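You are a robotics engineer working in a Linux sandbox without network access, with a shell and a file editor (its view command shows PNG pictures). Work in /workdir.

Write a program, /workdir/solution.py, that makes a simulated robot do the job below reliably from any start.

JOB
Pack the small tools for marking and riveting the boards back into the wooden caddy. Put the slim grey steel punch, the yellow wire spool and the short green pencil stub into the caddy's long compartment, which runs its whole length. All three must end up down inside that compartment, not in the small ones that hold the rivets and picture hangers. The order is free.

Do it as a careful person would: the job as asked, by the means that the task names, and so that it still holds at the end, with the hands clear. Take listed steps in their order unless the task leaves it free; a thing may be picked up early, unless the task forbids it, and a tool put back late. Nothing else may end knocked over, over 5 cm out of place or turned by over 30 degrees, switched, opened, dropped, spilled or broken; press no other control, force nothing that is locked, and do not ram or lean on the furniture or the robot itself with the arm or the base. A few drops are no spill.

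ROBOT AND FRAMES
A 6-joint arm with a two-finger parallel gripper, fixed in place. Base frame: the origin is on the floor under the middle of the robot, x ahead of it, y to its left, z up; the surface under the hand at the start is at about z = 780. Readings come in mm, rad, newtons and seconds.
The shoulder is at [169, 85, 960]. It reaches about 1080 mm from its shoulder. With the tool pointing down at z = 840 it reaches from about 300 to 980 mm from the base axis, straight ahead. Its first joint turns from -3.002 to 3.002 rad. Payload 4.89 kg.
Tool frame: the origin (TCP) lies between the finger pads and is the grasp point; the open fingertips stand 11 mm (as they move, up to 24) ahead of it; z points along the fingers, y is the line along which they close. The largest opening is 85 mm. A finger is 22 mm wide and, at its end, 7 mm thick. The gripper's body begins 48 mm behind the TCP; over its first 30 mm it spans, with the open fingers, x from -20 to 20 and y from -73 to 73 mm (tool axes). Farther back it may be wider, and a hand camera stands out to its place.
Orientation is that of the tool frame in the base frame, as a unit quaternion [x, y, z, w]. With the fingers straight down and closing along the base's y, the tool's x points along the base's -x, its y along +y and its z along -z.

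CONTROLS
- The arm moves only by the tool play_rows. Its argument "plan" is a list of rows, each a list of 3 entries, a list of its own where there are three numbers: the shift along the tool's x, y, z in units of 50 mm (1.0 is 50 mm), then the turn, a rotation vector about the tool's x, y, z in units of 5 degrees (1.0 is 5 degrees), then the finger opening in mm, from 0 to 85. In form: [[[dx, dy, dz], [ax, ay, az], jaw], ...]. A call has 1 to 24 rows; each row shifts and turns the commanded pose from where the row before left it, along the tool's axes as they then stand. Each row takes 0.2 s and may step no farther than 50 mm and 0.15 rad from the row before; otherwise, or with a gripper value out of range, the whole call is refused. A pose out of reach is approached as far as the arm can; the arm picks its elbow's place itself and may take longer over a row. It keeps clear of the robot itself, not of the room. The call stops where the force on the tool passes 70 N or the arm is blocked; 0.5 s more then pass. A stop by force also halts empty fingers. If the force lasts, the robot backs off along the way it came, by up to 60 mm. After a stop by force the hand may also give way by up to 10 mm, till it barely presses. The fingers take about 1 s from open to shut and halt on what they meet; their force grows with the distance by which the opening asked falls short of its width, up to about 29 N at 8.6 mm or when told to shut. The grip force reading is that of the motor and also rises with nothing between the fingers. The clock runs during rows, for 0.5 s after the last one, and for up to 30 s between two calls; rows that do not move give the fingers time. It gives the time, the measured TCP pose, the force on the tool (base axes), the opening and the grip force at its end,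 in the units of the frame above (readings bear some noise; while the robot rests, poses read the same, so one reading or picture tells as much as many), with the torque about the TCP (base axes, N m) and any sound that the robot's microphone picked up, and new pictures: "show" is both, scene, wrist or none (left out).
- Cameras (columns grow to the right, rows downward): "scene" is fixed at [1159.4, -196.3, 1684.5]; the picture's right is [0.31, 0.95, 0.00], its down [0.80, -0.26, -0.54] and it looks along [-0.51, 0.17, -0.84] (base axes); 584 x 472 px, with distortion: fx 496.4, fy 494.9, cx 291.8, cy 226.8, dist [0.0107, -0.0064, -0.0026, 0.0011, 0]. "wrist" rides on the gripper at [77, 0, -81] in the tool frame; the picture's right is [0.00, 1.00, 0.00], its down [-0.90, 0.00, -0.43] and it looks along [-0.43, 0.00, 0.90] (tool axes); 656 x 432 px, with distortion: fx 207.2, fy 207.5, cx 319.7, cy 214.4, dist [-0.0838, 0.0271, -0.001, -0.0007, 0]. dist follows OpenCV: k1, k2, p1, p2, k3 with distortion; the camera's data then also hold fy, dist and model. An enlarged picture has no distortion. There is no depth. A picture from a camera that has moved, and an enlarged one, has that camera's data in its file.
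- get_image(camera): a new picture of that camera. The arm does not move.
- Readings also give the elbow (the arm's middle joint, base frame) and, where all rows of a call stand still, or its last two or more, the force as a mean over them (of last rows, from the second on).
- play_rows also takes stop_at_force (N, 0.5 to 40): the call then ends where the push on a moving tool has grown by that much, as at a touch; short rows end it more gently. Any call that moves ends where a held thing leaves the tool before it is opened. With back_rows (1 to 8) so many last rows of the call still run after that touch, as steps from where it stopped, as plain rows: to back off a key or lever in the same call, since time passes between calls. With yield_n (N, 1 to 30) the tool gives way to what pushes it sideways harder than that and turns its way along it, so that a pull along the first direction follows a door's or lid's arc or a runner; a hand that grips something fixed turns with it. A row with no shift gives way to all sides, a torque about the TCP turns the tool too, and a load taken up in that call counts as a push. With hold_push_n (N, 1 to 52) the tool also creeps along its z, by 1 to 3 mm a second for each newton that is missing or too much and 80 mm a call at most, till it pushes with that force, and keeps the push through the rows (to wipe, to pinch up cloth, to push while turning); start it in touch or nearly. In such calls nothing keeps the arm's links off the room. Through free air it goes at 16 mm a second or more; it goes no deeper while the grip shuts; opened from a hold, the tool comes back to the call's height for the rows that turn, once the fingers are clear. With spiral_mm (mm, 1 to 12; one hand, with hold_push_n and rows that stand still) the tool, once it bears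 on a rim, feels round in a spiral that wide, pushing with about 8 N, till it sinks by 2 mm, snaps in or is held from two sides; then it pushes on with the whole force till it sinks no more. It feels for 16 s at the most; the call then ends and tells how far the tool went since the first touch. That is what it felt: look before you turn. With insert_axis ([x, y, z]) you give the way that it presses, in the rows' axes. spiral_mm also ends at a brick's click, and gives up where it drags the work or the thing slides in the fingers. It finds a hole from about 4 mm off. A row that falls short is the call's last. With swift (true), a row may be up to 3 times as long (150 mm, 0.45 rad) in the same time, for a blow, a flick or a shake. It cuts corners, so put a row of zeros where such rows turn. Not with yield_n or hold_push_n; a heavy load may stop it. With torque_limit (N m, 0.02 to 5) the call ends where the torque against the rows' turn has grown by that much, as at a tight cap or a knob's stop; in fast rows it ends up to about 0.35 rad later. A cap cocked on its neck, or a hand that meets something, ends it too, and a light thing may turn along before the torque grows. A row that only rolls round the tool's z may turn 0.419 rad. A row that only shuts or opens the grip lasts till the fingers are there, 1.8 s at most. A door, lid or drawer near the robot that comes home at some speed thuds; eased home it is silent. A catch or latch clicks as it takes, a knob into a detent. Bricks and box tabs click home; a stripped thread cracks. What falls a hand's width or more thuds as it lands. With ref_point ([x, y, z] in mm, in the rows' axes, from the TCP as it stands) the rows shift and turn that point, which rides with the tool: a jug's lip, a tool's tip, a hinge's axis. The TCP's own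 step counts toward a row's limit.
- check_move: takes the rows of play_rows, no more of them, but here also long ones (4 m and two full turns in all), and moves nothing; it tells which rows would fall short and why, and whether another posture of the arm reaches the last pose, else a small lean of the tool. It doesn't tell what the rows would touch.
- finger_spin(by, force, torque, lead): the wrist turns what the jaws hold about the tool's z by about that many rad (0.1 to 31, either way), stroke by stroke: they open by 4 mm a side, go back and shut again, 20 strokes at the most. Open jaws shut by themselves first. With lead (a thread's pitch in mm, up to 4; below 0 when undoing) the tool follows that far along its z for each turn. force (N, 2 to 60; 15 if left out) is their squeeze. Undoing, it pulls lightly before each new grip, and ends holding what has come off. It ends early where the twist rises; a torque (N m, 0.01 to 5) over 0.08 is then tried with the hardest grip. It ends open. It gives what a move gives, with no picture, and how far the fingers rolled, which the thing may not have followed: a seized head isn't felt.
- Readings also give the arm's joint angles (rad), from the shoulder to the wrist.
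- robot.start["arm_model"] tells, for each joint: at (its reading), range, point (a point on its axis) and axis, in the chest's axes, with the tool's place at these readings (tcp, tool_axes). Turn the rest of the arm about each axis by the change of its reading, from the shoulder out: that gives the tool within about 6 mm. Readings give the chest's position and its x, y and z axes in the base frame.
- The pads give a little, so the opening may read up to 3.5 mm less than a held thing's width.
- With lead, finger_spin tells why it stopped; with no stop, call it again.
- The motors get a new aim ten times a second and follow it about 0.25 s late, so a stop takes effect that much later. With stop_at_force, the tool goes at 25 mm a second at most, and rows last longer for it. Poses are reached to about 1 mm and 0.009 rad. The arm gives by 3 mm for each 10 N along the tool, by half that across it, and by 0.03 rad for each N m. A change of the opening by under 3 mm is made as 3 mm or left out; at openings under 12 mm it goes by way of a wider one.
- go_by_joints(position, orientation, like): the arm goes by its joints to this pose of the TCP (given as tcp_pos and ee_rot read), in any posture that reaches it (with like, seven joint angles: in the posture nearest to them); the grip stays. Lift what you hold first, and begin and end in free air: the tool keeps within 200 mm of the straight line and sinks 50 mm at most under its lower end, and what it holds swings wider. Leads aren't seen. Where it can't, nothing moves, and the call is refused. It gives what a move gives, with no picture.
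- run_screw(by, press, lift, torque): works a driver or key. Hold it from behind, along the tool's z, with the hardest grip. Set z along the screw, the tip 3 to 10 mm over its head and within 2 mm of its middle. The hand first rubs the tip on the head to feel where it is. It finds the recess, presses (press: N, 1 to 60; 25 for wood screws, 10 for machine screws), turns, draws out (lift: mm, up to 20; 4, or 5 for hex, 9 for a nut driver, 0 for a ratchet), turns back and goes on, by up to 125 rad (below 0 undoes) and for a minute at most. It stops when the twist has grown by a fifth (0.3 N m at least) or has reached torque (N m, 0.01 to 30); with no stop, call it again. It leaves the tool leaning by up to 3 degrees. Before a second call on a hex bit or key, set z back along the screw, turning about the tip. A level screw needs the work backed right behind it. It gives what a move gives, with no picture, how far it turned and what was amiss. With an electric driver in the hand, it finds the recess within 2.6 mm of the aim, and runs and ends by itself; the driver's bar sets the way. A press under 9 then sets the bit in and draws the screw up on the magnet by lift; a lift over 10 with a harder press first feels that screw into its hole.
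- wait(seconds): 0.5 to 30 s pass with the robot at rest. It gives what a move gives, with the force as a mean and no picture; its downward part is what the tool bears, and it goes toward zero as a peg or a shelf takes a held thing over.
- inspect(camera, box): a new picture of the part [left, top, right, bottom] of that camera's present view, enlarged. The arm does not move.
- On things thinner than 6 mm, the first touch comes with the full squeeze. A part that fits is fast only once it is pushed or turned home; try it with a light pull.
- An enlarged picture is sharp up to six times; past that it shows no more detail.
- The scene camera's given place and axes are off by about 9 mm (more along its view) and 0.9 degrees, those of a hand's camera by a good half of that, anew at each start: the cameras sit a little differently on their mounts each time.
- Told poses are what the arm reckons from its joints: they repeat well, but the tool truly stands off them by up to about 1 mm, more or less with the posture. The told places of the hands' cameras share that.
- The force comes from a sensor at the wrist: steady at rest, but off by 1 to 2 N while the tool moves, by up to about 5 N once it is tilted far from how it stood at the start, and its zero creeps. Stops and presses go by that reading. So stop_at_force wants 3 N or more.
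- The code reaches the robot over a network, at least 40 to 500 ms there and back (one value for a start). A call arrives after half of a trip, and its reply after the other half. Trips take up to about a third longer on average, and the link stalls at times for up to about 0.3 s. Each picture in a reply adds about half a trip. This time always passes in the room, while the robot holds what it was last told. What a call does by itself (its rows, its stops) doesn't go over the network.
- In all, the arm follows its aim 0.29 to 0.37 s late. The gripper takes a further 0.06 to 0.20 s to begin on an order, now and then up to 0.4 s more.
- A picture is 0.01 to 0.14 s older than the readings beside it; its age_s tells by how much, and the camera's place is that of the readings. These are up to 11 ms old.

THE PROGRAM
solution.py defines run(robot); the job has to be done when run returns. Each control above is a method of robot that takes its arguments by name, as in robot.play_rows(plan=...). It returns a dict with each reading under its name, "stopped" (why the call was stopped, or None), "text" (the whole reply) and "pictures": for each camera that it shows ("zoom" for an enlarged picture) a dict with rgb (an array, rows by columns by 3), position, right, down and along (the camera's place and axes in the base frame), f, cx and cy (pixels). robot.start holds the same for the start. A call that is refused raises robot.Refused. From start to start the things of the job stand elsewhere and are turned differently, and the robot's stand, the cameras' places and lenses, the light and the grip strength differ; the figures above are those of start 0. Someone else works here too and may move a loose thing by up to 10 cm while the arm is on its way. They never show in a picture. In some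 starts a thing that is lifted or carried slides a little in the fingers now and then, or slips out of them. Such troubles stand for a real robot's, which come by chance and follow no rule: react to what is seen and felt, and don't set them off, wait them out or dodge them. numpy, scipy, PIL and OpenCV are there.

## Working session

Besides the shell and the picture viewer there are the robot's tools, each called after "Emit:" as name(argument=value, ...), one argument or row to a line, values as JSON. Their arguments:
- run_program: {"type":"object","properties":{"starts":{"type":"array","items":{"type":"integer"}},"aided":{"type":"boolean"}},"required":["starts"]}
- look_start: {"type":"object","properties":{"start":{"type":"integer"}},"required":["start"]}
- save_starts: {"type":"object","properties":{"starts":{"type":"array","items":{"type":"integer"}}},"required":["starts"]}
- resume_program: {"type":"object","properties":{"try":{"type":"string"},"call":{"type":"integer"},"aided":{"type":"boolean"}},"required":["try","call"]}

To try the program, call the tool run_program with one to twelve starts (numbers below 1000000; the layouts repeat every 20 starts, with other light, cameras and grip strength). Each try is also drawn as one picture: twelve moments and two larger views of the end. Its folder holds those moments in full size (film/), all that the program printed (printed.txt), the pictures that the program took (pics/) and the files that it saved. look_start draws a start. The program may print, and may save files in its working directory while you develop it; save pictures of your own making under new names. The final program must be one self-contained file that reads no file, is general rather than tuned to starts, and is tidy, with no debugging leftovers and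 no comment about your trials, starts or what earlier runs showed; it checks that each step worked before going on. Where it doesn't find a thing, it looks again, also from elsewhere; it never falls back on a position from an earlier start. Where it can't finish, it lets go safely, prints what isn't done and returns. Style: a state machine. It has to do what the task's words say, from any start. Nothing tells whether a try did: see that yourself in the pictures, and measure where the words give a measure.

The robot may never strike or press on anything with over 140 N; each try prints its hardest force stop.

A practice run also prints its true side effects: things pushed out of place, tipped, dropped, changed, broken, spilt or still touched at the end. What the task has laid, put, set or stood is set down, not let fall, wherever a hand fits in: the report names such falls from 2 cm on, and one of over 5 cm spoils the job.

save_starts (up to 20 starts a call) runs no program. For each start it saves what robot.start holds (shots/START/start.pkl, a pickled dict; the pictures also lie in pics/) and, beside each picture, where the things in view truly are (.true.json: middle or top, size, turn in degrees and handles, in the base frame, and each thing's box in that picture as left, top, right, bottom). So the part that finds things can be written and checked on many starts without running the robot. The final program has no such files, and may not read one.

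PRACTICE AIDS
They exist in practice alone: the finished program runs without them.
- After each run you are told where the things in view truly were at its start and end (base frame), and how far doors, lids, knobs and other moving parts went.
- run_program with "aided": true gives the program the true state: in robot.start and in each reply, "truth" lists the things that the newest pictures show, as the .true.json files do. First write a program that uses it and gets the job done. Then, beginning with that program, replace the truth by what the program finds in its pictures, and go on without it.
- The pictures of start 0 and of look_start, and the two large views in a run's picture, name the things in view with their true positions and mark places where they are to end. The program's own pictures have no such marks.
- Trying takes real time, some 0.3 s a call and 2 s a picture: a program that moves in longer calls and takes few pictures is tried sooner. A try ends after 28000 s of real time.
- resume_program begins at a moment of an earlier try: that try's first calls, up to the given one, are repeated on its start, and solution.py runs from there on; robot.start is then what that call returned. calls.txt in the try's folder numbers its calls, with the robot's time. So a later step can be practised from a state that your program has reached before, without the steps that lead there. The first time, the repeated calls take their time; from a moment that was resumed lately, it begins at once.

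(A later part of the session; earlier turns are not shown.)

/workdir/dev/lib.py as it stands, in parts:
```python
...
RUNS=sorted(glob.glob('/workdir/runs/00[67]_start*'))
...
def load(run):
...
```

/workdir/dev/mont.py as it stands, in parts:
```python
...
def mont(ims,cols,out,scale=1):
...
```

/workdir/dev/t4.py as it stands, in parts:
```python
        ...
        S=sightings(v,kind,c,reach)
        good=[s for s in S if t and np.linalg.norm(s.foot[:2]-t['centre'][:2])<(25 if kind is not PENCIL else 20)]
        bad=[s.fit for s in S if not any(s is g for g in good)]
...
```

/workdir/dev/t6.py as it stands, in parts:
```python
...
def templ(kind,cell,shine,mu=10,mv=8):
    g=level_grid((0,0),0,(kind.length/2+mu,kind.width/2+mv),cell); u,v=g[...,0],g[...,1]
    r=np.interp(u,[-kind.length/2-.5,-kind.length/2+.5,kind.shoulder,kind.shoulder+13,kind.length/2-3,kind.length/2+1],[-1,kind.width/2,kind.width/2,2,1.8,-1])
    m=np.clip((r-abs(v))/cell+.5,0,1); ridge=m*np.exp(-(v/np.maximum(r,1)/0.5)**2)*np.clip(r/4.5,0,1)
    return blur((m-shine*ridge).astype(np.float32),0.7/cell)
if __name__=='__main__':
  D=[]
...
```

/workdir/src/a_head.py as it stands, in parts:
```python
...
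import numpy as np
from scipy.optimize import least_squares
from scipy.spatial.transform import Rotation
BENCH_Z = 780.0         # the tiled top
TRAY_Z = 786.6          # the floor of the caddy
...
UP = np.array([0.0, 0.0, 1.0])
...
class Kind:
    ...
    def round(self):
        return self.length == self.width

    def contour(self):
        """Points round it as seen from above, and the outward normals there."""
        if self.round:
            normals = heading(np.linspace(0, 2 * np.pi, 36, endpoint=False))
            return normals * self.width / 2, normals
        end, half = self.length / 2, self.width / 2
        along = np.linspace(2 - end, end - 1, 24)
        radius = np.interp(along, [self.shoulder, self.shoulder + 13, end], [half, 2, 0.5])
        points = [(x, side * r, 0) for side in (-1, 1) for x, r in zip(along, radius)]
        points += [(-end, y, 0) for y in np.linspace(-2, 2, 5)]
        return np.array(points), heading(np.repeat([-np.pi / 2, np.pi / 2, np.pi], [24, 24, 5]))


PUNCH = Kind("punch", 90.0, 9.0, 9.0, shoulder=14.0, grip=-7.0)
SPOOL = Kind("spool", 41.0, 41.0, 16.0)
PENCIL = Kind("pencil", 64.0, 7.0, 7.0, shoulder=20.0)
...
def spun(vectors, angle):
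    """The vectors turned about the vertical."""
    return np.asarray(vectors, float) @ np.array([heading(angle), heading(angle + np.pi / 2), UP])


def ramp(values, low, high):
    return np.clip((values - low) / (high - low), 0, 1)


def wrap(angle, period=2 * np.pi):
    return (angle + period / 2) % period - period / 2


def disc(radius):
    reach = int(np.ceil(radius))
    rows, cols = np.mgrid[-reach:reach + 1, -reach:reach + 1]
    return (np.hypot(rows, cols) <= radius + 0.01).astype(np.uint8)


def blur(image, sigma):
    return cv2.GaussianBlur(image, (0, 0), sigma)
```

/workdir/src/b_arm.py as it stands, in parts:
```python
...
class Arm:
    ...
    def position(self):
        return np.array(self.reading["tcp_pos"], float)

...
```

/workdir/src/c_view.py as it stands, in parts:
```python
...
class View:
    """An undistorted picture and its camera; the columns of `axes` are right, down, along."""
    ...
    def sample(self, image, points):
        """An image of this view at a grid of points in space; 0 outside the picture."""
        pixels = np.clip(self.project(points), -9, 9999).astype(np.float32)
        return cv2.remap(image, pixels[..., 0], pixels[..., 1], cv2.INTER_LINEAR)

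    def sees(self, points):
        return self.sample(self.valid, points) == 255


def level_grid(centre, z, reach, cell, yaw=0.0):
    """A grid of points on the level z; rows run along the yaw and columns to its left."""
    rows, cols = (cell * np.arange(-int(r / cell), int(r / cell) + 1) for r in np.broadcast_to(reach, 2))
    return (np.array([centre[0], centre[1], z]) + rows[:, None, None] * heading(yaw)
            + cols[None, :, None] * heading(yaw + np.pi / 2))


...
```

View /tmp/m.png

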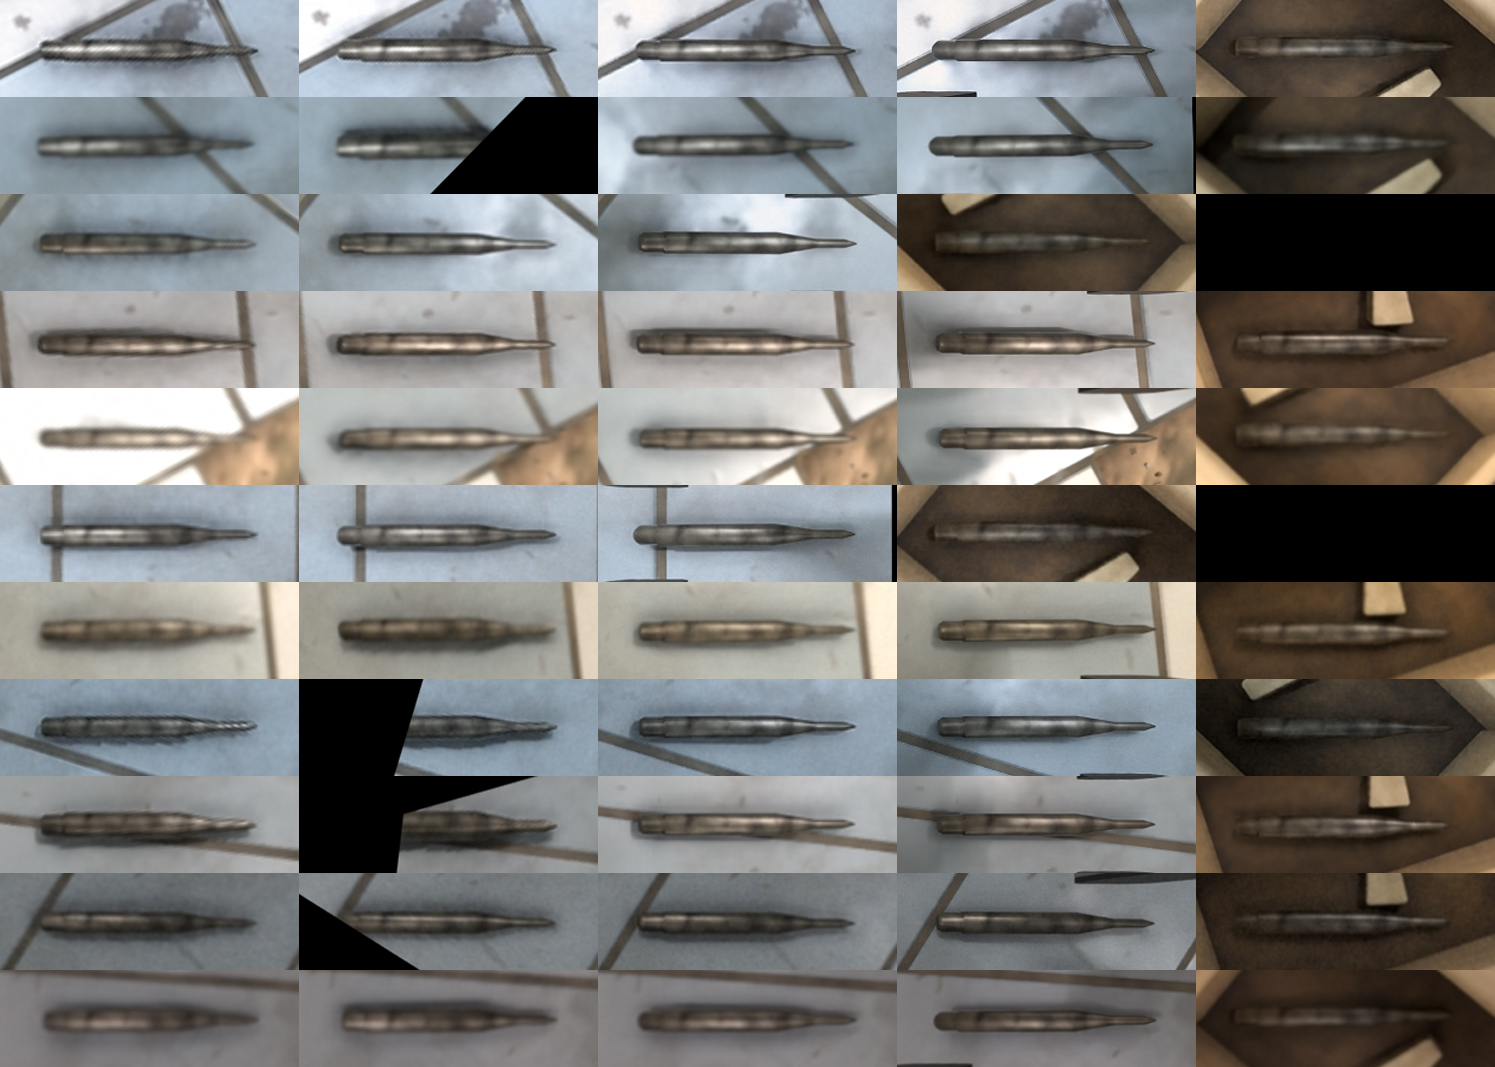

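```bash
cd /workdir && free -m && sed -i "s/(s\[p\],g\[p\],yaw/(float(s[p]),g[p].copy(),yaw/" dev/t6.py && cat > dev/t7.py <<'EOF'
exec(open('/workdir/dev/lib.py').read())
D=pickle.load(open('/tmp/D.pkl','rb'))
F=sorted([d for d in D if not d['true']],key=lambda d:-d['s'])
mont([d['rgb'][...,::-1].transpose(1,0,2).copy() for d in F[:200:2]],10,'/tmp/m2.png',1)
print(len(F),sum(d['true'] for d in D))
EOF
time timeout 500 python3 dev/t6.py && python3 dev/t7.py
```

```text
               total        used        free      shared  buff/cache   available
Mem:            3984         230        3855          13          46        3754
Swap:              0           0           0
s [(6, 0.63)] 0.7; s [(2, 0.65)] 0.68; s [] 0.63; s [] 0.68; f [(2, 0.61)] 0.68; n [(0, 0.6)] 0.0; 
s [(2, 0.7)] 0.73; s [] 0.67; s [] 0.79; s [] 0.69; f [(0, 0.71)] 0.56; n [(0, 0.67)] 0.51; 
s [(0, 0.8)] 0.7; s [] 0.65; s [] 0.78; s [] 0.71; f [(0, 0.76)] 0.6; n [(0, 0.7)] 0.45; 
s [(0, 0.78)] 0.71; s [(0, 0.72)] 0.69; s [] 0.66; s [] 0.69; f [(0, 0.73)] 0.62; n [(0, 0.69)] 0.47; 
s [] 0.71; s [(9, 0.61)] 0.69; s [] 0.69; s [] 0.69; f [(0, 0.68)] 0.61; n [] 0.0; 
s [(0, 0.73)] 0.69; s [] 0.66; s [] 0.76; s [] 0.68; f [(0, 0.71)] 0.71; n [(0, 0.71)] 0.45; 
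s [(0, 0.75)] 0.7; s [(0, 0.77)] 0.67; s [] 0.79; s [] 0.69; f [(0, 0.73)] 0.59; n [(0, 0.74)] 0.43; 
s [(0, 0.75)] 0.7; s [] 0.69; s [] 0.62; s [] 0.65; f [(0, 0.7)] 0.6; n [(0, 0.64)] 0.0; 
s [(0, 0.74)] 0.72; s [] 0.68; s [] 0.61; s [] 0.7; f [(0, 0.71)] 0.57; n [] 0.0; 
s [(0, 0.75)] 0.71; s [] 0.69; s [] 0.66; s [] 0.68; f [(0, 0.73)] 0.58; n [(0, 0.77)] 0.48; 
s [(0, 0.74)] 0.71; s [] 0.7; s [] 0.69; s [] 0.67; f [(0, 0.74)] 0.59; n [(0, 0.77)] 0.0; 
1319 34
real	2m19.801s
user	2m23.425s
sys	0m2.988s
```

View /tmp/m2.png

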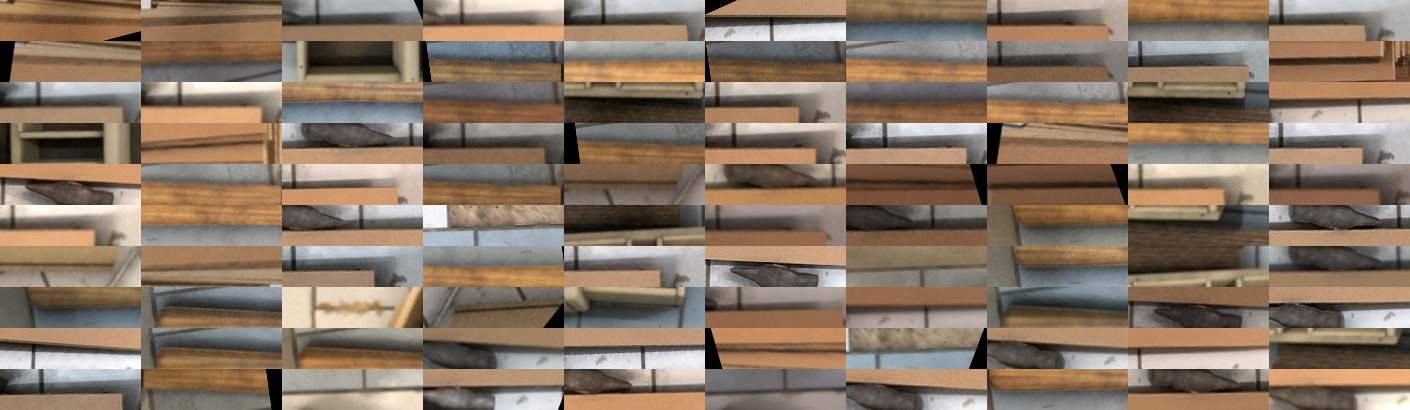

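```bash
cd /workdir && cat > dev/t8.py <<'EOF'
src=open('/workdir/dev/t6.py').read(); exec(src[:src.index("if __name__")])
D=pickle.load(open('/tmp/D.pkl','rb'))
y=np.array([d['true'] for d in D])
def ncc(im,T,r=2):
    s=cv2.matchTemplate(im,T,cv2.TM_CCOEFF_NORMED); a,b=s.shape[0]//2,s.shape[1]//2
    return s[a-r:a+r+1,b-r:b+r+1].max()
def rep(name,s):
    s=np.array(s); print(f"{name:28s} true",np.sort(s[y])[[0,1,2,3,17]].round(2),'false',np.sort(s[~y])[::-1][[0,1,2,5,20,100]].round(2))
    return s
def hp(im,s): return im-blur(im,s)
P=[np.where(d['ok'][...,None],d['patch'],np.median(d['patch'][d['ok']],0)) for d in D]
def grey(p):
    q=p[30:84,18:23].reshape(-1,3); return np.abs(q[:,1]-0.06).mean()+2*np.abs(q[:,2]).mean()
G=rep('grey',[-grey(p) for p in P])
for shine in (0.6,0.9,1.2):
  for sg in (1.5,2.5,4):
    for mv in (3,6):
      T=templ(PUNCH,1,shine,10,12); T=hp(T,sg)[4:-4,12-mv:-(12-mv)]
      s=np.array([ncc(hp(-p[...,0],sg),T) for p in P])
      rep(f'sh{shine} hp{sg} mv{mv}',s-2*np.maximum(-G-0.1,0))
EOF
python3 dev/t8.py
```

```text
grey                         true [-0.13 -0.12 -0.08 -0.08 -0.04] false [-0.04 -0.04 -0.04 -0.05 -0.05 -0.07]
sh0.6 hp1.5 mv3              true [0.12 0.25 0.26 0.28 0.48] false [0.49 0.47 0.47 0.47 0.44 0.41]
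sh0.6 hp1.5 mv6              true [0.12 0.23 0.24 0.25 0.47] false [0.48 0.47 0.47 0.46 0.44 0.4 ]
sh0.6 hp2.5 mv3              true [0.19 0.31 0.32 0.32 0.53] false [0.52 0.51 0.5  0.49 0.48 0.44]
sh0.6 hp2.5 mv6              true [0.21 0.28 0.28 0.33 0.53] false [0.51 0.5  0.49 0.48 0.47 0.44]
sh0.6 hp4 mv3                true [0.29 0.37 0.38 0.41 0.52] false [0.56 0.55 0.55 0.54 0.52 0.48]
sh0.6 hp4 mv6                true [0.36 0.4  0.41 0.42 0.53] false [0.59 0.58 0.58 0.57 0.54 0.49]
sh0.9 hp1.5 mv3              true [0.12 0.21 0.25 0.26 0.5 ] false [0.49 0.49 0.48 0.48 0.45 0.41]
sh0.9 hp1.5 mv6              true [0.12 0.18 0.21 0.25 0.49] false [0.49 0.49 0.48 0.47 0.44 0.4 ]
sh0.9 hp2.5 mv3              true [0.2  0.21 0.26 0.34 0.56] false [0.5  0.5  0.49 0.49 0.47 0.43]
sh0.9 hp2.5 mv6              true [0.21 0.22 0.22 0.29 0.56] false [0.49 0.49 0.49 0.48 0.47 0.43]
sh0.9 hp4 mv3                true [0.29 0.3  0.32 0.38 0.57] false [0.52 0.52 0.5  0.5  0.48 0.45]
sh0.9 hp4 mv6                true [0.3  0.35 0.35 0.36 0.58] false [0.53 0.52 0.52 0.51 0.49 0.46]
sh1.2 hp1.5 mv3              true [0.12 0.16 0.21 0.25 0.51] false [0.5  0.5  0.49 0.48 0.45 0.41]
sh1.2 hp1.5 mv6              true [0.13 0.14 0.17 0.23 0.49] false [0.5  0.49 0.49 0.47 0.44 0.4 ]
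sh1.2 hp2.5 mv3              true [0.18 0.18 0.2  0.26 0.55] false [0.51 0.5  0.49 0.47 0.46 0.42]
sh1.2 hp2.5 mv6              true [0.14 0.19 0.22 0.22 0.54] false [0.5  0.5  0.48 0.47 0.45 0.42]
sh1.2 hp4 mv3                true [0.2  0.24 0.26 0.27 0.57] false [0.48 0.48 0.47 0.47 0.45 0.41]
sh1.2 hp4 mv6                true [0.19 0.25 0.29 0.31 0.57] false [0.49 0.48 0.48 0.48 0.46 0.42]
```

```bash
cd /workdir && cat > dev/t8.py <<'EOF'
src=open('/workdir/dev/t6.py').read(); exec(src[:src.index("if __name__")])
D=pickle.load(open('/tmp/D.pkl','rb'))
y=np.array([d['true'] for d in D])
def ncc(im,T,r=3):
    s=cv2.matchTemplate(im,T,cv2.TM_CCOEFF_NORMED); a,b=s.shape[0]//2,s.shape[1]//2
    return s[a-r:a+r+1,b-r:b+r+1].max()
def rep(name,s):
    s=np.array(s); print(f"{name:28s} true",np.sort(s[y])[[0,1,2,3,17]].round(2),'false',np.sort(s[~y])[::-1][[0,1,2,5,20,100]].round(2))
    return s
P=[np.where(d['ok'][...,None],d['patch'],np.median(d['patch'][d['ok']],0)) for d in D]
M=templ(PUNCH,1,0,10,8); Rg=M-templ(PUNCH,1,1,10,8)
for kr,kw,tr in ((0,0,0),(0,2,0),(2,0,1),(2,2,1),(2,2,1.5),(3,2,1.5),(3,2,2.2),(3,3,2.2),(4,3,3),(4,4,3)):
  for sat in (None,0.5):
    def ch(p):
        l=np.ascontiguousarray(p[...,0]); o=cv2.morphologyEx(l,cv2.MORPH_OPEN,disc(3))
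        rid=blur(np.minimum(l-o,0.3),1)
        if sat: 
            o=o-cv2.morphologyEx(o,cv2.MORPH_CLOSE,disc(10)); o=np.maximum(o,-sat)*1.5
        return np.dstack([-o,kr*rid,kw*p[...,1]])
    T=np.dstack([M,tr*0.5*blur(Rg,1),kw*0.08*M])
    rep(f'kr{kr} kw{kw} tr{tr} sat{sat}',[ncc(ch(p),T) for p in P])
EOF
python3 dev/t8.py
```

```text
kr0 kw0 tr0 satNone          true [0.72 0.74 0.75 0.76 0.83] false [0.86 0.86 0.83 0.77 0.74 0.71]
kr0 kw0 tr0 sat0.5           true [0.66 0.72 0.72 0.74 0.8 ] false [0.88 0.86 0.83 0.81 0.8  0.75]
kr0 kw2 tr0 satNone          true [0.52 0.6  0.69 0.73 0.79] false [0.77 0.75 0.74 0.72 0.66 0.61]
kr0 kw2 tr0 sat0.5           true [0.56 0.57 0.61 0.68 0.76] false [0.82 0.79 0.76 0.74 0.68 0.63]
kr2 kw0 tr1 satNone          true [0.71 0.72 0.73 0.74 0.82] false [0.79 0.79 0.78 0.75 0.71 0.67]
kr2 kw0 tr1 sat0.5           true [0.63 0.71 0.72 0.72 0.79] false [0.82 0.81 0.78 0.78 0.76 0.71]
kr2 kw2 tr1 satNone          true [0.53 0.6  0.7  0.7  0.78] false [0.71 0.71 0.7  0.69 0.64 0.59]
kr2 kw2 tr1 sat0.5           true [0.57 0.57 0.6  0.66 0.75] false [0.76 0.74 0.72 0.71 0.65 0.61]
kr2 kw2 tr1.5 satNone        true [0.53 0.6  0.68 0.7  0.78] false [0.7  0.68 0.68 0.66 0.62 0.57]
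kr2 kw2 tr1.5 sat0.5         true [0.57 0.58 0.6  0.65 0.75] false [0.73 0.72 0.71 0.68 0.63 0.59]
kr3 kw2 tr1.5 satNone        true [0.54 0.6  0.67 0.69 0.77] false [0.68 0.67 0.67 0.65 0.61 0.57]
kr3 kw2 tr1.5 sat0.5         true [0.58 0.58 0.6  0.64 0.75] false [0.7  0.7  0.69 0.67 0.63 0.58]
kr3 kw2 tr2.2 satNone        true [0.55 0.61 0.64 0.66 0.77] false [0.69 0.63 0.63 0.62 0.58 0.53]
kr3 kw2 tr2.2 sat0.5         true [0.58 0.59 0.6  0.62 0.75] false [0.71 0.68 0.65 0.65 0.59 0.55]
kr3 kw3 tr2.2 satNone        true [0.46 0.51 0.62 0.64 0.75] false [0.65 0.61 0.61 0.59 0.55 0.5 ]
kr3 kw3 tr2.2 sat0.5         true [0.49 0.49 0.58 0.6  0.72] false [0.67 0.63 0.62 0.61 0.57 0.52]
kr4 kw3 tr3 satNone          true [0.48 0.53 0.6  0.61 0.76] false [0.66 0.58 0.57 0.57 0.52 0.45]
kr4 kw3 tr3 sat0.5           true [0.51 0.51 0.56 0.58 0.74] false [0.68 0.63 0.6  0.57 0.52 0.47]
kr4 kw4 tr3 satNone          true [0.42 0.46 0.58 0.59 0.74] false [0.62 0.55 0.54 0.54 0.5  0.43]
kr4 kw4 tr3 sat0.5           true [0.44 0.44 0.55 0.56 0.72] false [0.64 0.58 0.57 0.55 0.51 0.46]
```

```bash
cd /workdir && python3 - <<'EOF'
s=open('src/a_head.py').read()
old=s[s.index('    def contour(self):'):s.index('PUNCH = Kind')]
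new='''    def radius(self, along):
        """Its half width at these places; negative beyond its ends."""
        end = self.length / 2
        if self.round:
            return np.sqrt(np.maximum(end ** 2 - along ** 2, 0)) - 2 * (np.abs(along) > end)
        neck = min(self.shoulder + 13, end - 3)
        return np.interp(along, [-end - 0.5, 0.5 - end, self.shoulder, neck, end - 3, end + 1],
                         [-1, self.width / 2, self.width / 2, 2, 1.5, -1])


'''
s=s.replace(old,new).replace("import least_squares","import least_squares, minimize")
open('src/a_head.py','w').write(s)
s=open('src/c_view.py').read()
s=s.replace('''

def level_grid(''','''
    def overhead(self, centre, z, reach):
        """As if the camera had looked straight down, with 1 mm to a pixel on the level z."""
        grid = level_grid(centre, z, reach, 1.0)
        tones, seen = self.sample(self.tones, grid), self.sees(grid)
        weight = seen.astype(np.float32)[..., None]
        filling = cv2.blur(tones * weight, (61, 61)) / (cv2.blur(weight, (61, 61))[..., None] + 1e-4)
        return View(np.where(seen[..., None], tones, filling), self.position,
                    np.array([[0.0, 1, 0], [1, 0, 0], [0, 0, -1]]), self.position[2] - z,
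                    (self.position - grid[0, 0])[1::-1], seen * np.uint8(255))


def level_grid(''')
open('src/c_view.py','w').write(s)
EOF
cat > src/d1_things.py <<'EOF'
# --------------------------------------------------------------------------- finding things

@dataclass
class Sighting:
    """A thing as seen: the point under its middle, its direction, and how well it fits (0 to 1)."""
    kind: Kind
    foot: np.ndarray
    yaw: float
    fit: float = 0.0

    def covers(self, points, margin=0.0):
        """Which of the points lie over it, or within the margin of that."""
        along, across, _ = np.moveaxis(spun(points - self.foot, -self.yaw), -1, 0)
        if self.kind.round:
            return np.hypot(along, across) < self.kind.width / 2 + margin
        end = self.kind.length / 2
        return ((np.abs(along) < end + margin)
                & (np.abs(across) < self.kind.radius(np.clip(along, 1 - end, end - 2)) + margin))

    def shift_from(self, other):
        """How far its ends lie from where the other sighting has them."""
        turn = 0 if self.kind.round else abs(wrap(self.yaw - other.yaw, np.pi))
        return np.linalg.norm((self.foot - other.foot)[:2]) + turn * self.kind.length / 2


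def traits(kind, tones):
    """Two images, in 1 mm cells, in which the thing stands out from whatever it lies on."""
    light, warm, green = cv2.split(blur(tones, 0.6))
    if kind is SPOOL:
        return np.dstack([ramp(warm, 0.3, 0.95) * ramp(green, 0.06, 0.24), 0 * warm])
    if kind is PENCIL:
        return np.dstack([ramp(green, 0.02, 0.22), 0.4 * np.clip(warm, -0.2, 0.45)])
    matt = cv2.morphologyEx(light, cv2.MORPH_OPEN, disc(3))
    gleam = blur(np.minimum(light - matt, 0.3), 1)
    return np.dstack([-matt - 2.5 * ramp(warm, 0.15, 1.15), 3 * gleam * ramp(warm, 0.4, 0.2)])


def pattern(kind, cell):
    """A grid round the thing at the origin, its traits there, and its share of each cell."""
    grid = level_grid((0, 0), 0, (kind.length / 2 + 10, kind.width / 2 + 8), cell)
    along, across = grid[..., 0], grid[..., 1]
    radius = kind.radius(along)
    body = ramp(radius - np.abs(across), -0.8, 0.8)
    if kind is SPOOL:
        expected = body, 0 * body
    elif kind is PENCIL:
        expected = body * (0.15 + 0.75 * ramp(along - kind.shoulder, 1, -1)), 0.25 * body
    else:
        expected = 0.8 * body, 0.6 * np.exp(-(across / 2.6) ** 2) * ramp(radius, 0, kind.width / 2)
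    return grid, np.dstack(expected).astype(np.float32), body


def fit_thing(view, image, guess, free_level=False):
    """The sighting near the guess at which the traits agree best with the thing's pattern."""
    kind = guess.kind
    grid, expected, body = pattern(kind, 1.0)
    heights = (1.0, kind.height) if kind.round else (kind.height / 2,)
    ray = (view.position - guess.foot) / (view.position - guess.foot)[2]

    def posed(change):
        foot = guess.foot + [*change[:2], 0] + free_level * 3 * change[3] * ray
        return Sighting(kind, foot, guess.yaw + change[2] / 30)

    def mismatch(change):
        trial = posed(change)
        points = trial.foot + spun(grid, trial.yaw)
        seen = view.sees(points + heights[-1] * UP)
        share = body[seen].sum() / body.sum()
        if share < 0.3:
            return 0.0
        found = np.min([view.sample(image, points + height * UP) for height in heights], 0)[seen]
        found, wanted = found - found.mean(0), expected[seen] - expected[seen].mean(0)
        power = (wanted ** 2).sum()
        agreement = (found * wanted).sum() / np.sqrt(power * max((found ** 2).sum(), 0.4 * power))
        return -agreement * min(share / 0.7, 1)

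    best = minimize(mismatch, np.zeros(4), method="Nelder-Mead",
                    options={"initial_simplex": np.vstack([np.zeros(4), 1.5 * np.eye(4)]),
                             "xatol": 0.1, "fatol": 0.001, "maxfev": 150})
    return replace(posed(best.x), fit=-best.fun)


def best_matches(view, image, template, cell, centre, reach, yaws, count):
    """The points and yaws, within reach of the centre, at which a template fits an image best."""
    rows, cols = (size // 2 for size in template.shape[:2])
    image = blur(image, 0.3 * cell)
    found = []
    for yaw in yaws:
        grid = level_grid(centre, centre[2], (reach + rows * cell, reach + cols * cell), cell, yaw)
        score = cv2.matchTemplate(view.sample(image, grid), template, cv2.TM_CCOEFF_NORMED)
        grid = grid[rows:-rows, cols:-cols]
        score *= view.sees(grid)
        peaks = np.argwhere((score > 0.2) & (score == cv2.dilate(score, np.ones((9, 9)))))
        for row, col in peaks[np.argsort(-score[tuple(peaks.T)])[:count]]:
            found.append((float(score[row, col]), grid[row, col].copy(), yaw))
    chosen = []
    for _, point, yaw in sorted(found, key=lambda entry: -entry[0]):
        if len(chosen) < count and all(np.linalg.norm(point - other) > 10 or np.cos(yaw - way) < 0.8
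                                       for other, way in chosen):
            chosen.append((point, yaw))
    return chosen


def sightings(view, kind, centre, reach):
    """What looks like the thing within reach of the centre and on its level, the best fit first."""
    middle = kind.height / 2 * UP
    top = view.overhead(centre, centre[2] + middle[2], reach + 70)
    image = traits(kind, top.tones).astype(np.float32)
    yaws = [0.0] if kind.round else np.linspace(-np.pi, np.pi, 60, endpoint=False)
    matches = best_matches(top, image, pattern(kind, 2.0)[1], 2.0, centre + middle, reach, yaws, 5)
    fits = [fit_thing(top, image, Sighting(kind, point - middle, yaw)) for point, yaw in matches]
    return sorted(fits, key=lambda sighting: -sighting.fit)


EOF
sed -i 's/<(25 if kind is not PENCIL else 20)/<20/' dev/t4.py
(timeout 550 python3 dev/t4.py punch > /tmp/o1.txt &  timeout 550 python3 dev/t4.py spool >/tmp/o2.txt; wait); cat /tmp/o1.txt /tmp/o2.txt
```

```text
100 8s su:0.78(1,-1,-1)/0.66 su:0.78(1,-1,0)/0.72 su:-/0.66 su:-/0.75 ca:-/0.57 fa:0.78(1,-1,-0)/0.67 ne:0.74(2,-1,-1)/0.79 ca:0.56(1,-0,-179)/0.56 ca:0.56(1,-0,-180)/0.53 ca:0.55(19,-1,1)/0.54
117 8s su:0.82(-1,0,1)/0.66 su:0.72(-0,2,4)/0.65 su:-/0.73 su:-/0.66 ca:-/0.57 fa:0.82(2,0,1)/0.56 ne:0.82(-1,0,1)/0.56 ca:0.54(11,1,0)/0.53 ca:0.53(11,1,1)/0.53 ca:0.53(11,2,0)/0.54
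101 9s su:0.86(-1,-1,0)/0.67 su:-/0.48 su:-/0.66 su:-/0.72 ca:-/0.58 fa:0.87(-3,-1,-0)/0.79 ne:0.84(-1,-0,-0)/0.52 ca:0.57(-0,1,-0)/0.58 ca:0.58(-1,1,-1)/0.54 ca:0.54(4,-1,179)/0.54
102 8s su:0.87(-1,-2,0)/0.83 su:0.87(-1,-2,0)/0.83 su:-/0.66 su:-/0.75 ca:-/0.57 fa:0.84(-1,-2,0)/0.79 ne:0.78(-1,-1,0)/0.73 ca:0.71(0,-1,0)/0.58 ca:0.59(12,1,180)/0.52 ca:0.56(16,1,179)/0.49
103 8s su:0.73(-0,-1,-1)/0.50 su:0.76(-1,-1,0)/0.51 su:-/0.68 su:-/0.72 ca:-/0.57 fa:0.80(-1,-1,-0)/0.71 ne:0.79(-0,-1,-0)/0.72 ca:0.59(-3,2,-0)/0.56 ca:0.58(-2,1,0)/0.52 ca:0.56(-2,2,-0)/0.51
104 8s su:0.86(1,-1,0)/0.64 su:0.78(2,2,-4)/0.65 su:-/0.69 su:-/0.69 ca:-/0.56 fa:0.83(1,-1,0)/0.60 ne:0.80(0,-1,-0)/0.69 ca:0.60(3,-0,-179)/0.55 ca:0.60(3,0,-179)/0.53 ca:0.57(3,-0,-179)/0.53
105 8s su:0.75(-2,-2,-0)/0.71 su:0.76(-0,-1,-1)/0.50 su:-/0.58 su:-/0.71 ca:-/0.57 fa:0.78(-1,-1,0)/0.74 ne:0.79(-1,-0,1)/0.74 ca:0.70(1,-0,-0)/0.56 ca:0.67(4,0,179)/0.52 ca:0.63(1,-0,-1)/0.54
106 8s su:0.77(-0,-0,0)/0.70 su:0.76(6,-1,-2)/0.75 su:-/0.65 su:-/0.73 ca:-/0.57 fa:0.76(-2,0,0)/0.69 ne:0.69(-1,0,0)/0.70 ca:0.56(-12,-0,1)/0.56 ca:0.55(-6,0,-0)/0.53 ca:MISS/0.52
107 7s su:0.71(-1,-3,-3)/0.67 su:-/0.52 su:-/0.68 su:-/0.76 ca:-/0.56 fa:0.78(-2,-1,-1)/0.73 ne:0.75(-2,-0,-0)/0.72 ca:0.65(3,-0,0)/0.54 ca:0.64(3,1,179)/0.52 ca:0.61(3,-0,-1)/0.52
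108 7s su:0.80(-2,-1,-1)/0.65 su:0.84(1,-0,-1)/0.81 su:-/0.65 su:-/0.70 ca:-/0.56 fa:0.80(-3,-1,-1)/0.75 ne:0.83(-2,-1,-1)/0.76 ca:0.72(1,0,-0)/0.54 ca:0.71(1,0,-0)/0.53
109 8s su:0.73(2,-1,1)/0.65 su:0.74(1,-0,0)/0.47 su:-/0.70 su:-/0.72 ca:-/0.57 fa:0.78(0,-1,1)/0.60 ne:0.82(0,-1,0)/0.63 ca:0.63(2,0,-178)/0.57 ca:0.63(2,0,-178)/0.53 ca:0.60(2,0,-178)/0.52
100 2s su:0.56(2,6,0)/0.01 su:-/0.19 su:-/0.03 su:0.92(-0,-1,0)/0.04 ca:-/0.02 ca:-/0.01 fa:0.90(-1,-1,0)/0.01 ne:0.66(-1,-0,0)/0.00 ca:0.95(1,-0,0)/0.01 ca:0.95(1,-1,0)/0.19
117 2s su:-/0.00 su:-/0.00 su:-/0.02 su:0.93(0,-1,0)/0.01 ca:-/0.02 ca:-/0.02 fa:0.90(1,-1,0)/0.00 ne:0.77(0,-0,0)/0.00 fa:0.94(1,-0,0)/0.00 ne:0.81(1,0,0)/0.00 ca:0.93(1,0,0)/0.02 ca:0.93(1,0,0)/0.04
101 2s su:-/0.00 su:0.71(1,5,0)/0.02 su:0.96(0,0,0)/0.04 su:0.86(-0,0,0)/0.04 ca:-/0.04 ca:-/0.04 fa:0.87(-0,-0,0)/0.06 ne:0.97(8,1,0)/0.00 fa:0.89(-0,-1,0)/0.04 ne:0.74(-0,-0,0)/0.00 ca:0.95(0,1,0)/0.05 ca:0.95(0,1,0)/0.05
102 2s su:-/0.01 su:0.91(1,-0,0)/0.05 su:0.95(0,-1,0)/0.06 su:0.53(-0,-3,0)/0.02 ca:-/0.03 ca:-/0.03 fa:0.89(-0,-2,0)/0.07 ne:0.85(1,-1,0)/0.07 fa:0.89(-0,-2,0)/0.02 ne:0.39(-1,-2,0)/0.01 ca:0.96(1,-1,0)/0.03 ca:0.93(-0,-1,0)/0.05
103 2s su:0.78(1,1,0)/0.01 su:0.91(1,0,0)/0.04 su:0.53(13,1,0)/0.01 su:0.89(1,0,0)/0.01 ca:-/0.05 ca:-/0.05 fa:0.90(1,-1,0)/0.02 ne:0.80(0,-0,0)/0.00 fa:0.92(0,-0,0)/0.00 ne:0.83(-0,-1,0)/0.00 ca:0.97(2,1,0)/0.05 ca:0.96(2,1,0)/0.13
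104 2s su:0.86(-1,-1,0)/0.00 su:0.93(0,-0,0)/0.00 su:0.51(13,2,0)/0.02 su:0.92(-0,-0,0)/0.03 ca:-/0.04 ca:-/0.03 fa:0.93(0,-1,0)/0.01 ne:0.85(-1,-0,0)/0.00 ca:0.95(-0,0,0)/0.03 ca:0.95(-1,1,0)/0.15
105 2s su:-/0.01 su:0.78(1,3,0)/0.00 su:0.94(0,-0,0)/0.06 su:0.87(-1,-1,0)/0.02 ca:-/0.06 ca:-/0.05 fa:0.93(-0,-0,0)/0.02 ne:0.84(-0,-1,0)/0.00 ca:0.93(0,-1,0)/0.06 ca:0.93(0,-1,0)/0.07
106 2s su:-/0.01 su:0.83(1,2,0)/0.00 su:0.98(-0,-0,0)/0.03 su:0.82(-0,-1,0)/0.05 ca:-/0.03 ca:-/0.03 fa:0.91(-0,-0,0)/0.08 ne:0.69(-0,-0,0)/0.00 ca:0.96(-0,0,0)/0.02 ca:0.96(-0,0,0)/0.08
107 2s su:0.23(8,10,0)/0.01 su:-/0.01 su:-/0.03 su:0.95(0,-1,0)/0.06 ca:-/0.05 ca:-/0.03 fa:0.92(-0,-1,0)/0.01 ne:0.96(-0,-1,0)/0.00 ca:0.95(0,-1,0)/0.05 ca:0.95(0,-1,0)/0.19
108 2s su:-/0.01 su:-/0.00 su:-/0.02 su:0.95(-0,-0,0)/0.04 ca:-/0.03 ca:-/0.02 fa:0.94(-0,0,0)/0.03 ne:0.75(0,-0,0)/0.04 ca:0.93(0,1,0)/0.01
109 2s su:-/0.00 su:-/0.10 su:0.91(1,0,0)/0.02 su:0.92(-1,0,0)/0.03 ca:-/0.03 ca:-/0.03 fa:0.91(-1,0,0)/0.03 ne:0.94(1,1,0)/0.05 ca:0.96(1,1,0)/0.04 ca:0.96(1,1,0)/0.06
```

```bash
cd /workdir && cat > dev/t9.py <<'EOF'
exec(open('/workdir/dev/lib.py').read())
acc={'bench':[],'in':[]}; ims=[]
grid,exp,body=pattern(PUNCH,1.0)
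for r in RUNS:
    L,_=load(r)
    for l in L:
        v=l['v']; t=l['T'].get('nail punch')
        if t and l['tag'] in('survey','far_punch','near_punch','caddy'):
            inside=t['centre'][0]>735 and t['centre'][1]<0
            if l['tag']=='caddy' and not inside: continue
            c=np.array(t['centre'],float); c[2]=(TRAY_Z if inside else BENCH_Z)
            top=v.overhead(c,c[2]+4.5,100); pts=c+spun(grid,np.radians(t['yaw']))+4.5*UP
            if top.sees(pts).mean()>0.9:
                f=top.sample(np.dstack([traits(PUNCH,top.tones),top.tones[...,:2]]).astype(np.float32),pts); acc['in' if inside else 'bench'].append(f-np.median(f,(0,1)))
        if l['tag']=='near_spool' and len(ims)<12:
            c=np.array(l['T']['wire spool']['centre'],float); top=v.overhead(c,788,45); g=level_grid(c,788,45,1)
            ims.append(cv2.resize(np.hstack([v.sample(l['rgb'],g)[...,::-1]*(0.5+0.5*(top.valid>0))[...,None],np.dstack([traits(SPOOL,top.tones)[...,0]*255]*3)]).astype(np.uint8),None,fx=1.5,fy=1.5))
def show(a): return cv2.resize(np.clip(128+a.T*120,0,255).astype(np.uint8),None,fx=3,fy=3)
rows=[show(exp[...,0]),show(exp[...,1]),show(0*body),show(0*body)]
for k in acc:
    m=np.mean(acc[k],0); print(k,len(acc[k])); rows+=[show(m[...,i]*(2 if i==3 else 1)) for i in range(4)]
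    np.set_printoptions(precision=2,suppress=True,linewidth=220)
    for i in range(4): print(i,'along',m[5::5,11:14,i].mean(1)); print(i,'across',m[25:65,:,i].mean(0)[4:-4])
mont(rows,4,'/tmp/a.png'); mont(ims,5,'/tmp/b.png'); mont(['/tmp/a.png','/tmp/b.png'],1,'/tmp/m.png')
EOF
python3 dev/t9.py
```

```text
bench 38
0 along [-0.05  0.56  0.62  0.6   0.51  0.61  0.52  0.5   0.5   0.49  0.58  0.59  0.53  0.67  0.56  0.51  0.38  0.41  0.42  0.02 -0.15 -0.2 ]
0 across [ 0.03  0.15  0.31  0.5   0.61  0.58  0.55  0.53  0.53  0.55  0.57  0.55  0.4   0.19  0.05 -0.01 -0.05]
1 along [0.01 0.09 0.33 0.4  0.4  0.31 0.43 0.54 0.51 0.52 0.43 0.4  0.45 0.29 0.35 0.12 0.1  0.05 0.03 0.04 0.02 0.  ]
1 across [0.   0.   0.01 0.05 0.15 0.29 0.41 0.46 0.46 0.42 0.29 0.14 0.05 0.02 0.02 0.02 0.02]
2 along [ 0.03 -0.58 -0.48 -0.43 -0.34 -0.48 -0.3  -0.2  -0.24 -0.23 -0.38 -0.42 -0.33 -0.57 -0.42 -0.5  -0.37 -0.43 -0.46 -0.06  0.1   0.15]
2 across [-0.04 -0.16 -0.32 -0.55 -0.63 -0.47 -0.36 -0.34 -0.31 -0.32 -0.46 -0.59 -0.45 -0.18 -0.06 -0.01  0.03]
3 along [0.01 0.11 0.2  0.2  0.2  0.2  0.19 0.19 0.19 0.18 0.18 0.18 0.19 0.18 0.18 0.16 0.14 0.14 0.15 0.03 0.04 0.03]
3 across [-0.02 -0.01  0.02  0.08  0.16  0.19  0.19  0.19  0.19  0.18  0.17  0.14  0.06  0.01 -0.01 -0.02 -0.02]
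in 32
0 along [ 0.03  0.13  0.24  0.2   0.23  0.35  0.23  0.21  0.2   0.19  0.31  0.24  0.2   0.45  0.45  0.46  0.39  0.39  0.34 -0.1  -0.16 -0.1 ]
0 across [ 0.03  0.09  0.12  0.13  0.13  0.16  0.22  0.24  0.25  0.25  0.22  0.16  0.09  0.03 -0.03 -0.1  -0.17]
1 along [ 0.    0.07  0.38  0.46  0.64  0.52  0.62  0.69  0.5   0.61  0.45  0.47  0.57  0.45  0.73  0.52  0.53  0.4   0.3  -0.    0.   -0.  ]
1 across [0.   0.   0.   0.02 0.08 0.19 0.36 0.52 0.61 0.58 0.42 0.22 0.08 0.02 0.   0.   0.  ]
2 along [-0.31 -0.05  0.16  0.27  0.48  0.33  0.52  0.61  0.47  0.54  0.32  0.42  0.51  0.17  0.47  0.16  0.31  0.14  0.08 -0.17 -0.11 -0.12]
2 across [-0.15 -0.23 -0.23 -0.13 -0.03  0.13  0.3   0.42  0.5   0.48  0.32  0.11 -0.07 -0.11 -0.08 -0.03  0.04]
3 along [ 0.08  0.01 -0.08 -0.14 -0.19 -0.22 -0.24 -0.26 -0.26 -0.27 -0.28 -0.27 -0.27 -0.26 -0.23 -0.18 -0.15 -0.11 -0.08  0.08  0.08  0.05]
3 across [ 0.01  0.01  0.   -0.03 -0.07 -0.14 -0.21 -0.24 -0.26 -0.26 -0.21 -0.13 -0.04 -0.    0.01  0.01  0.02]
```

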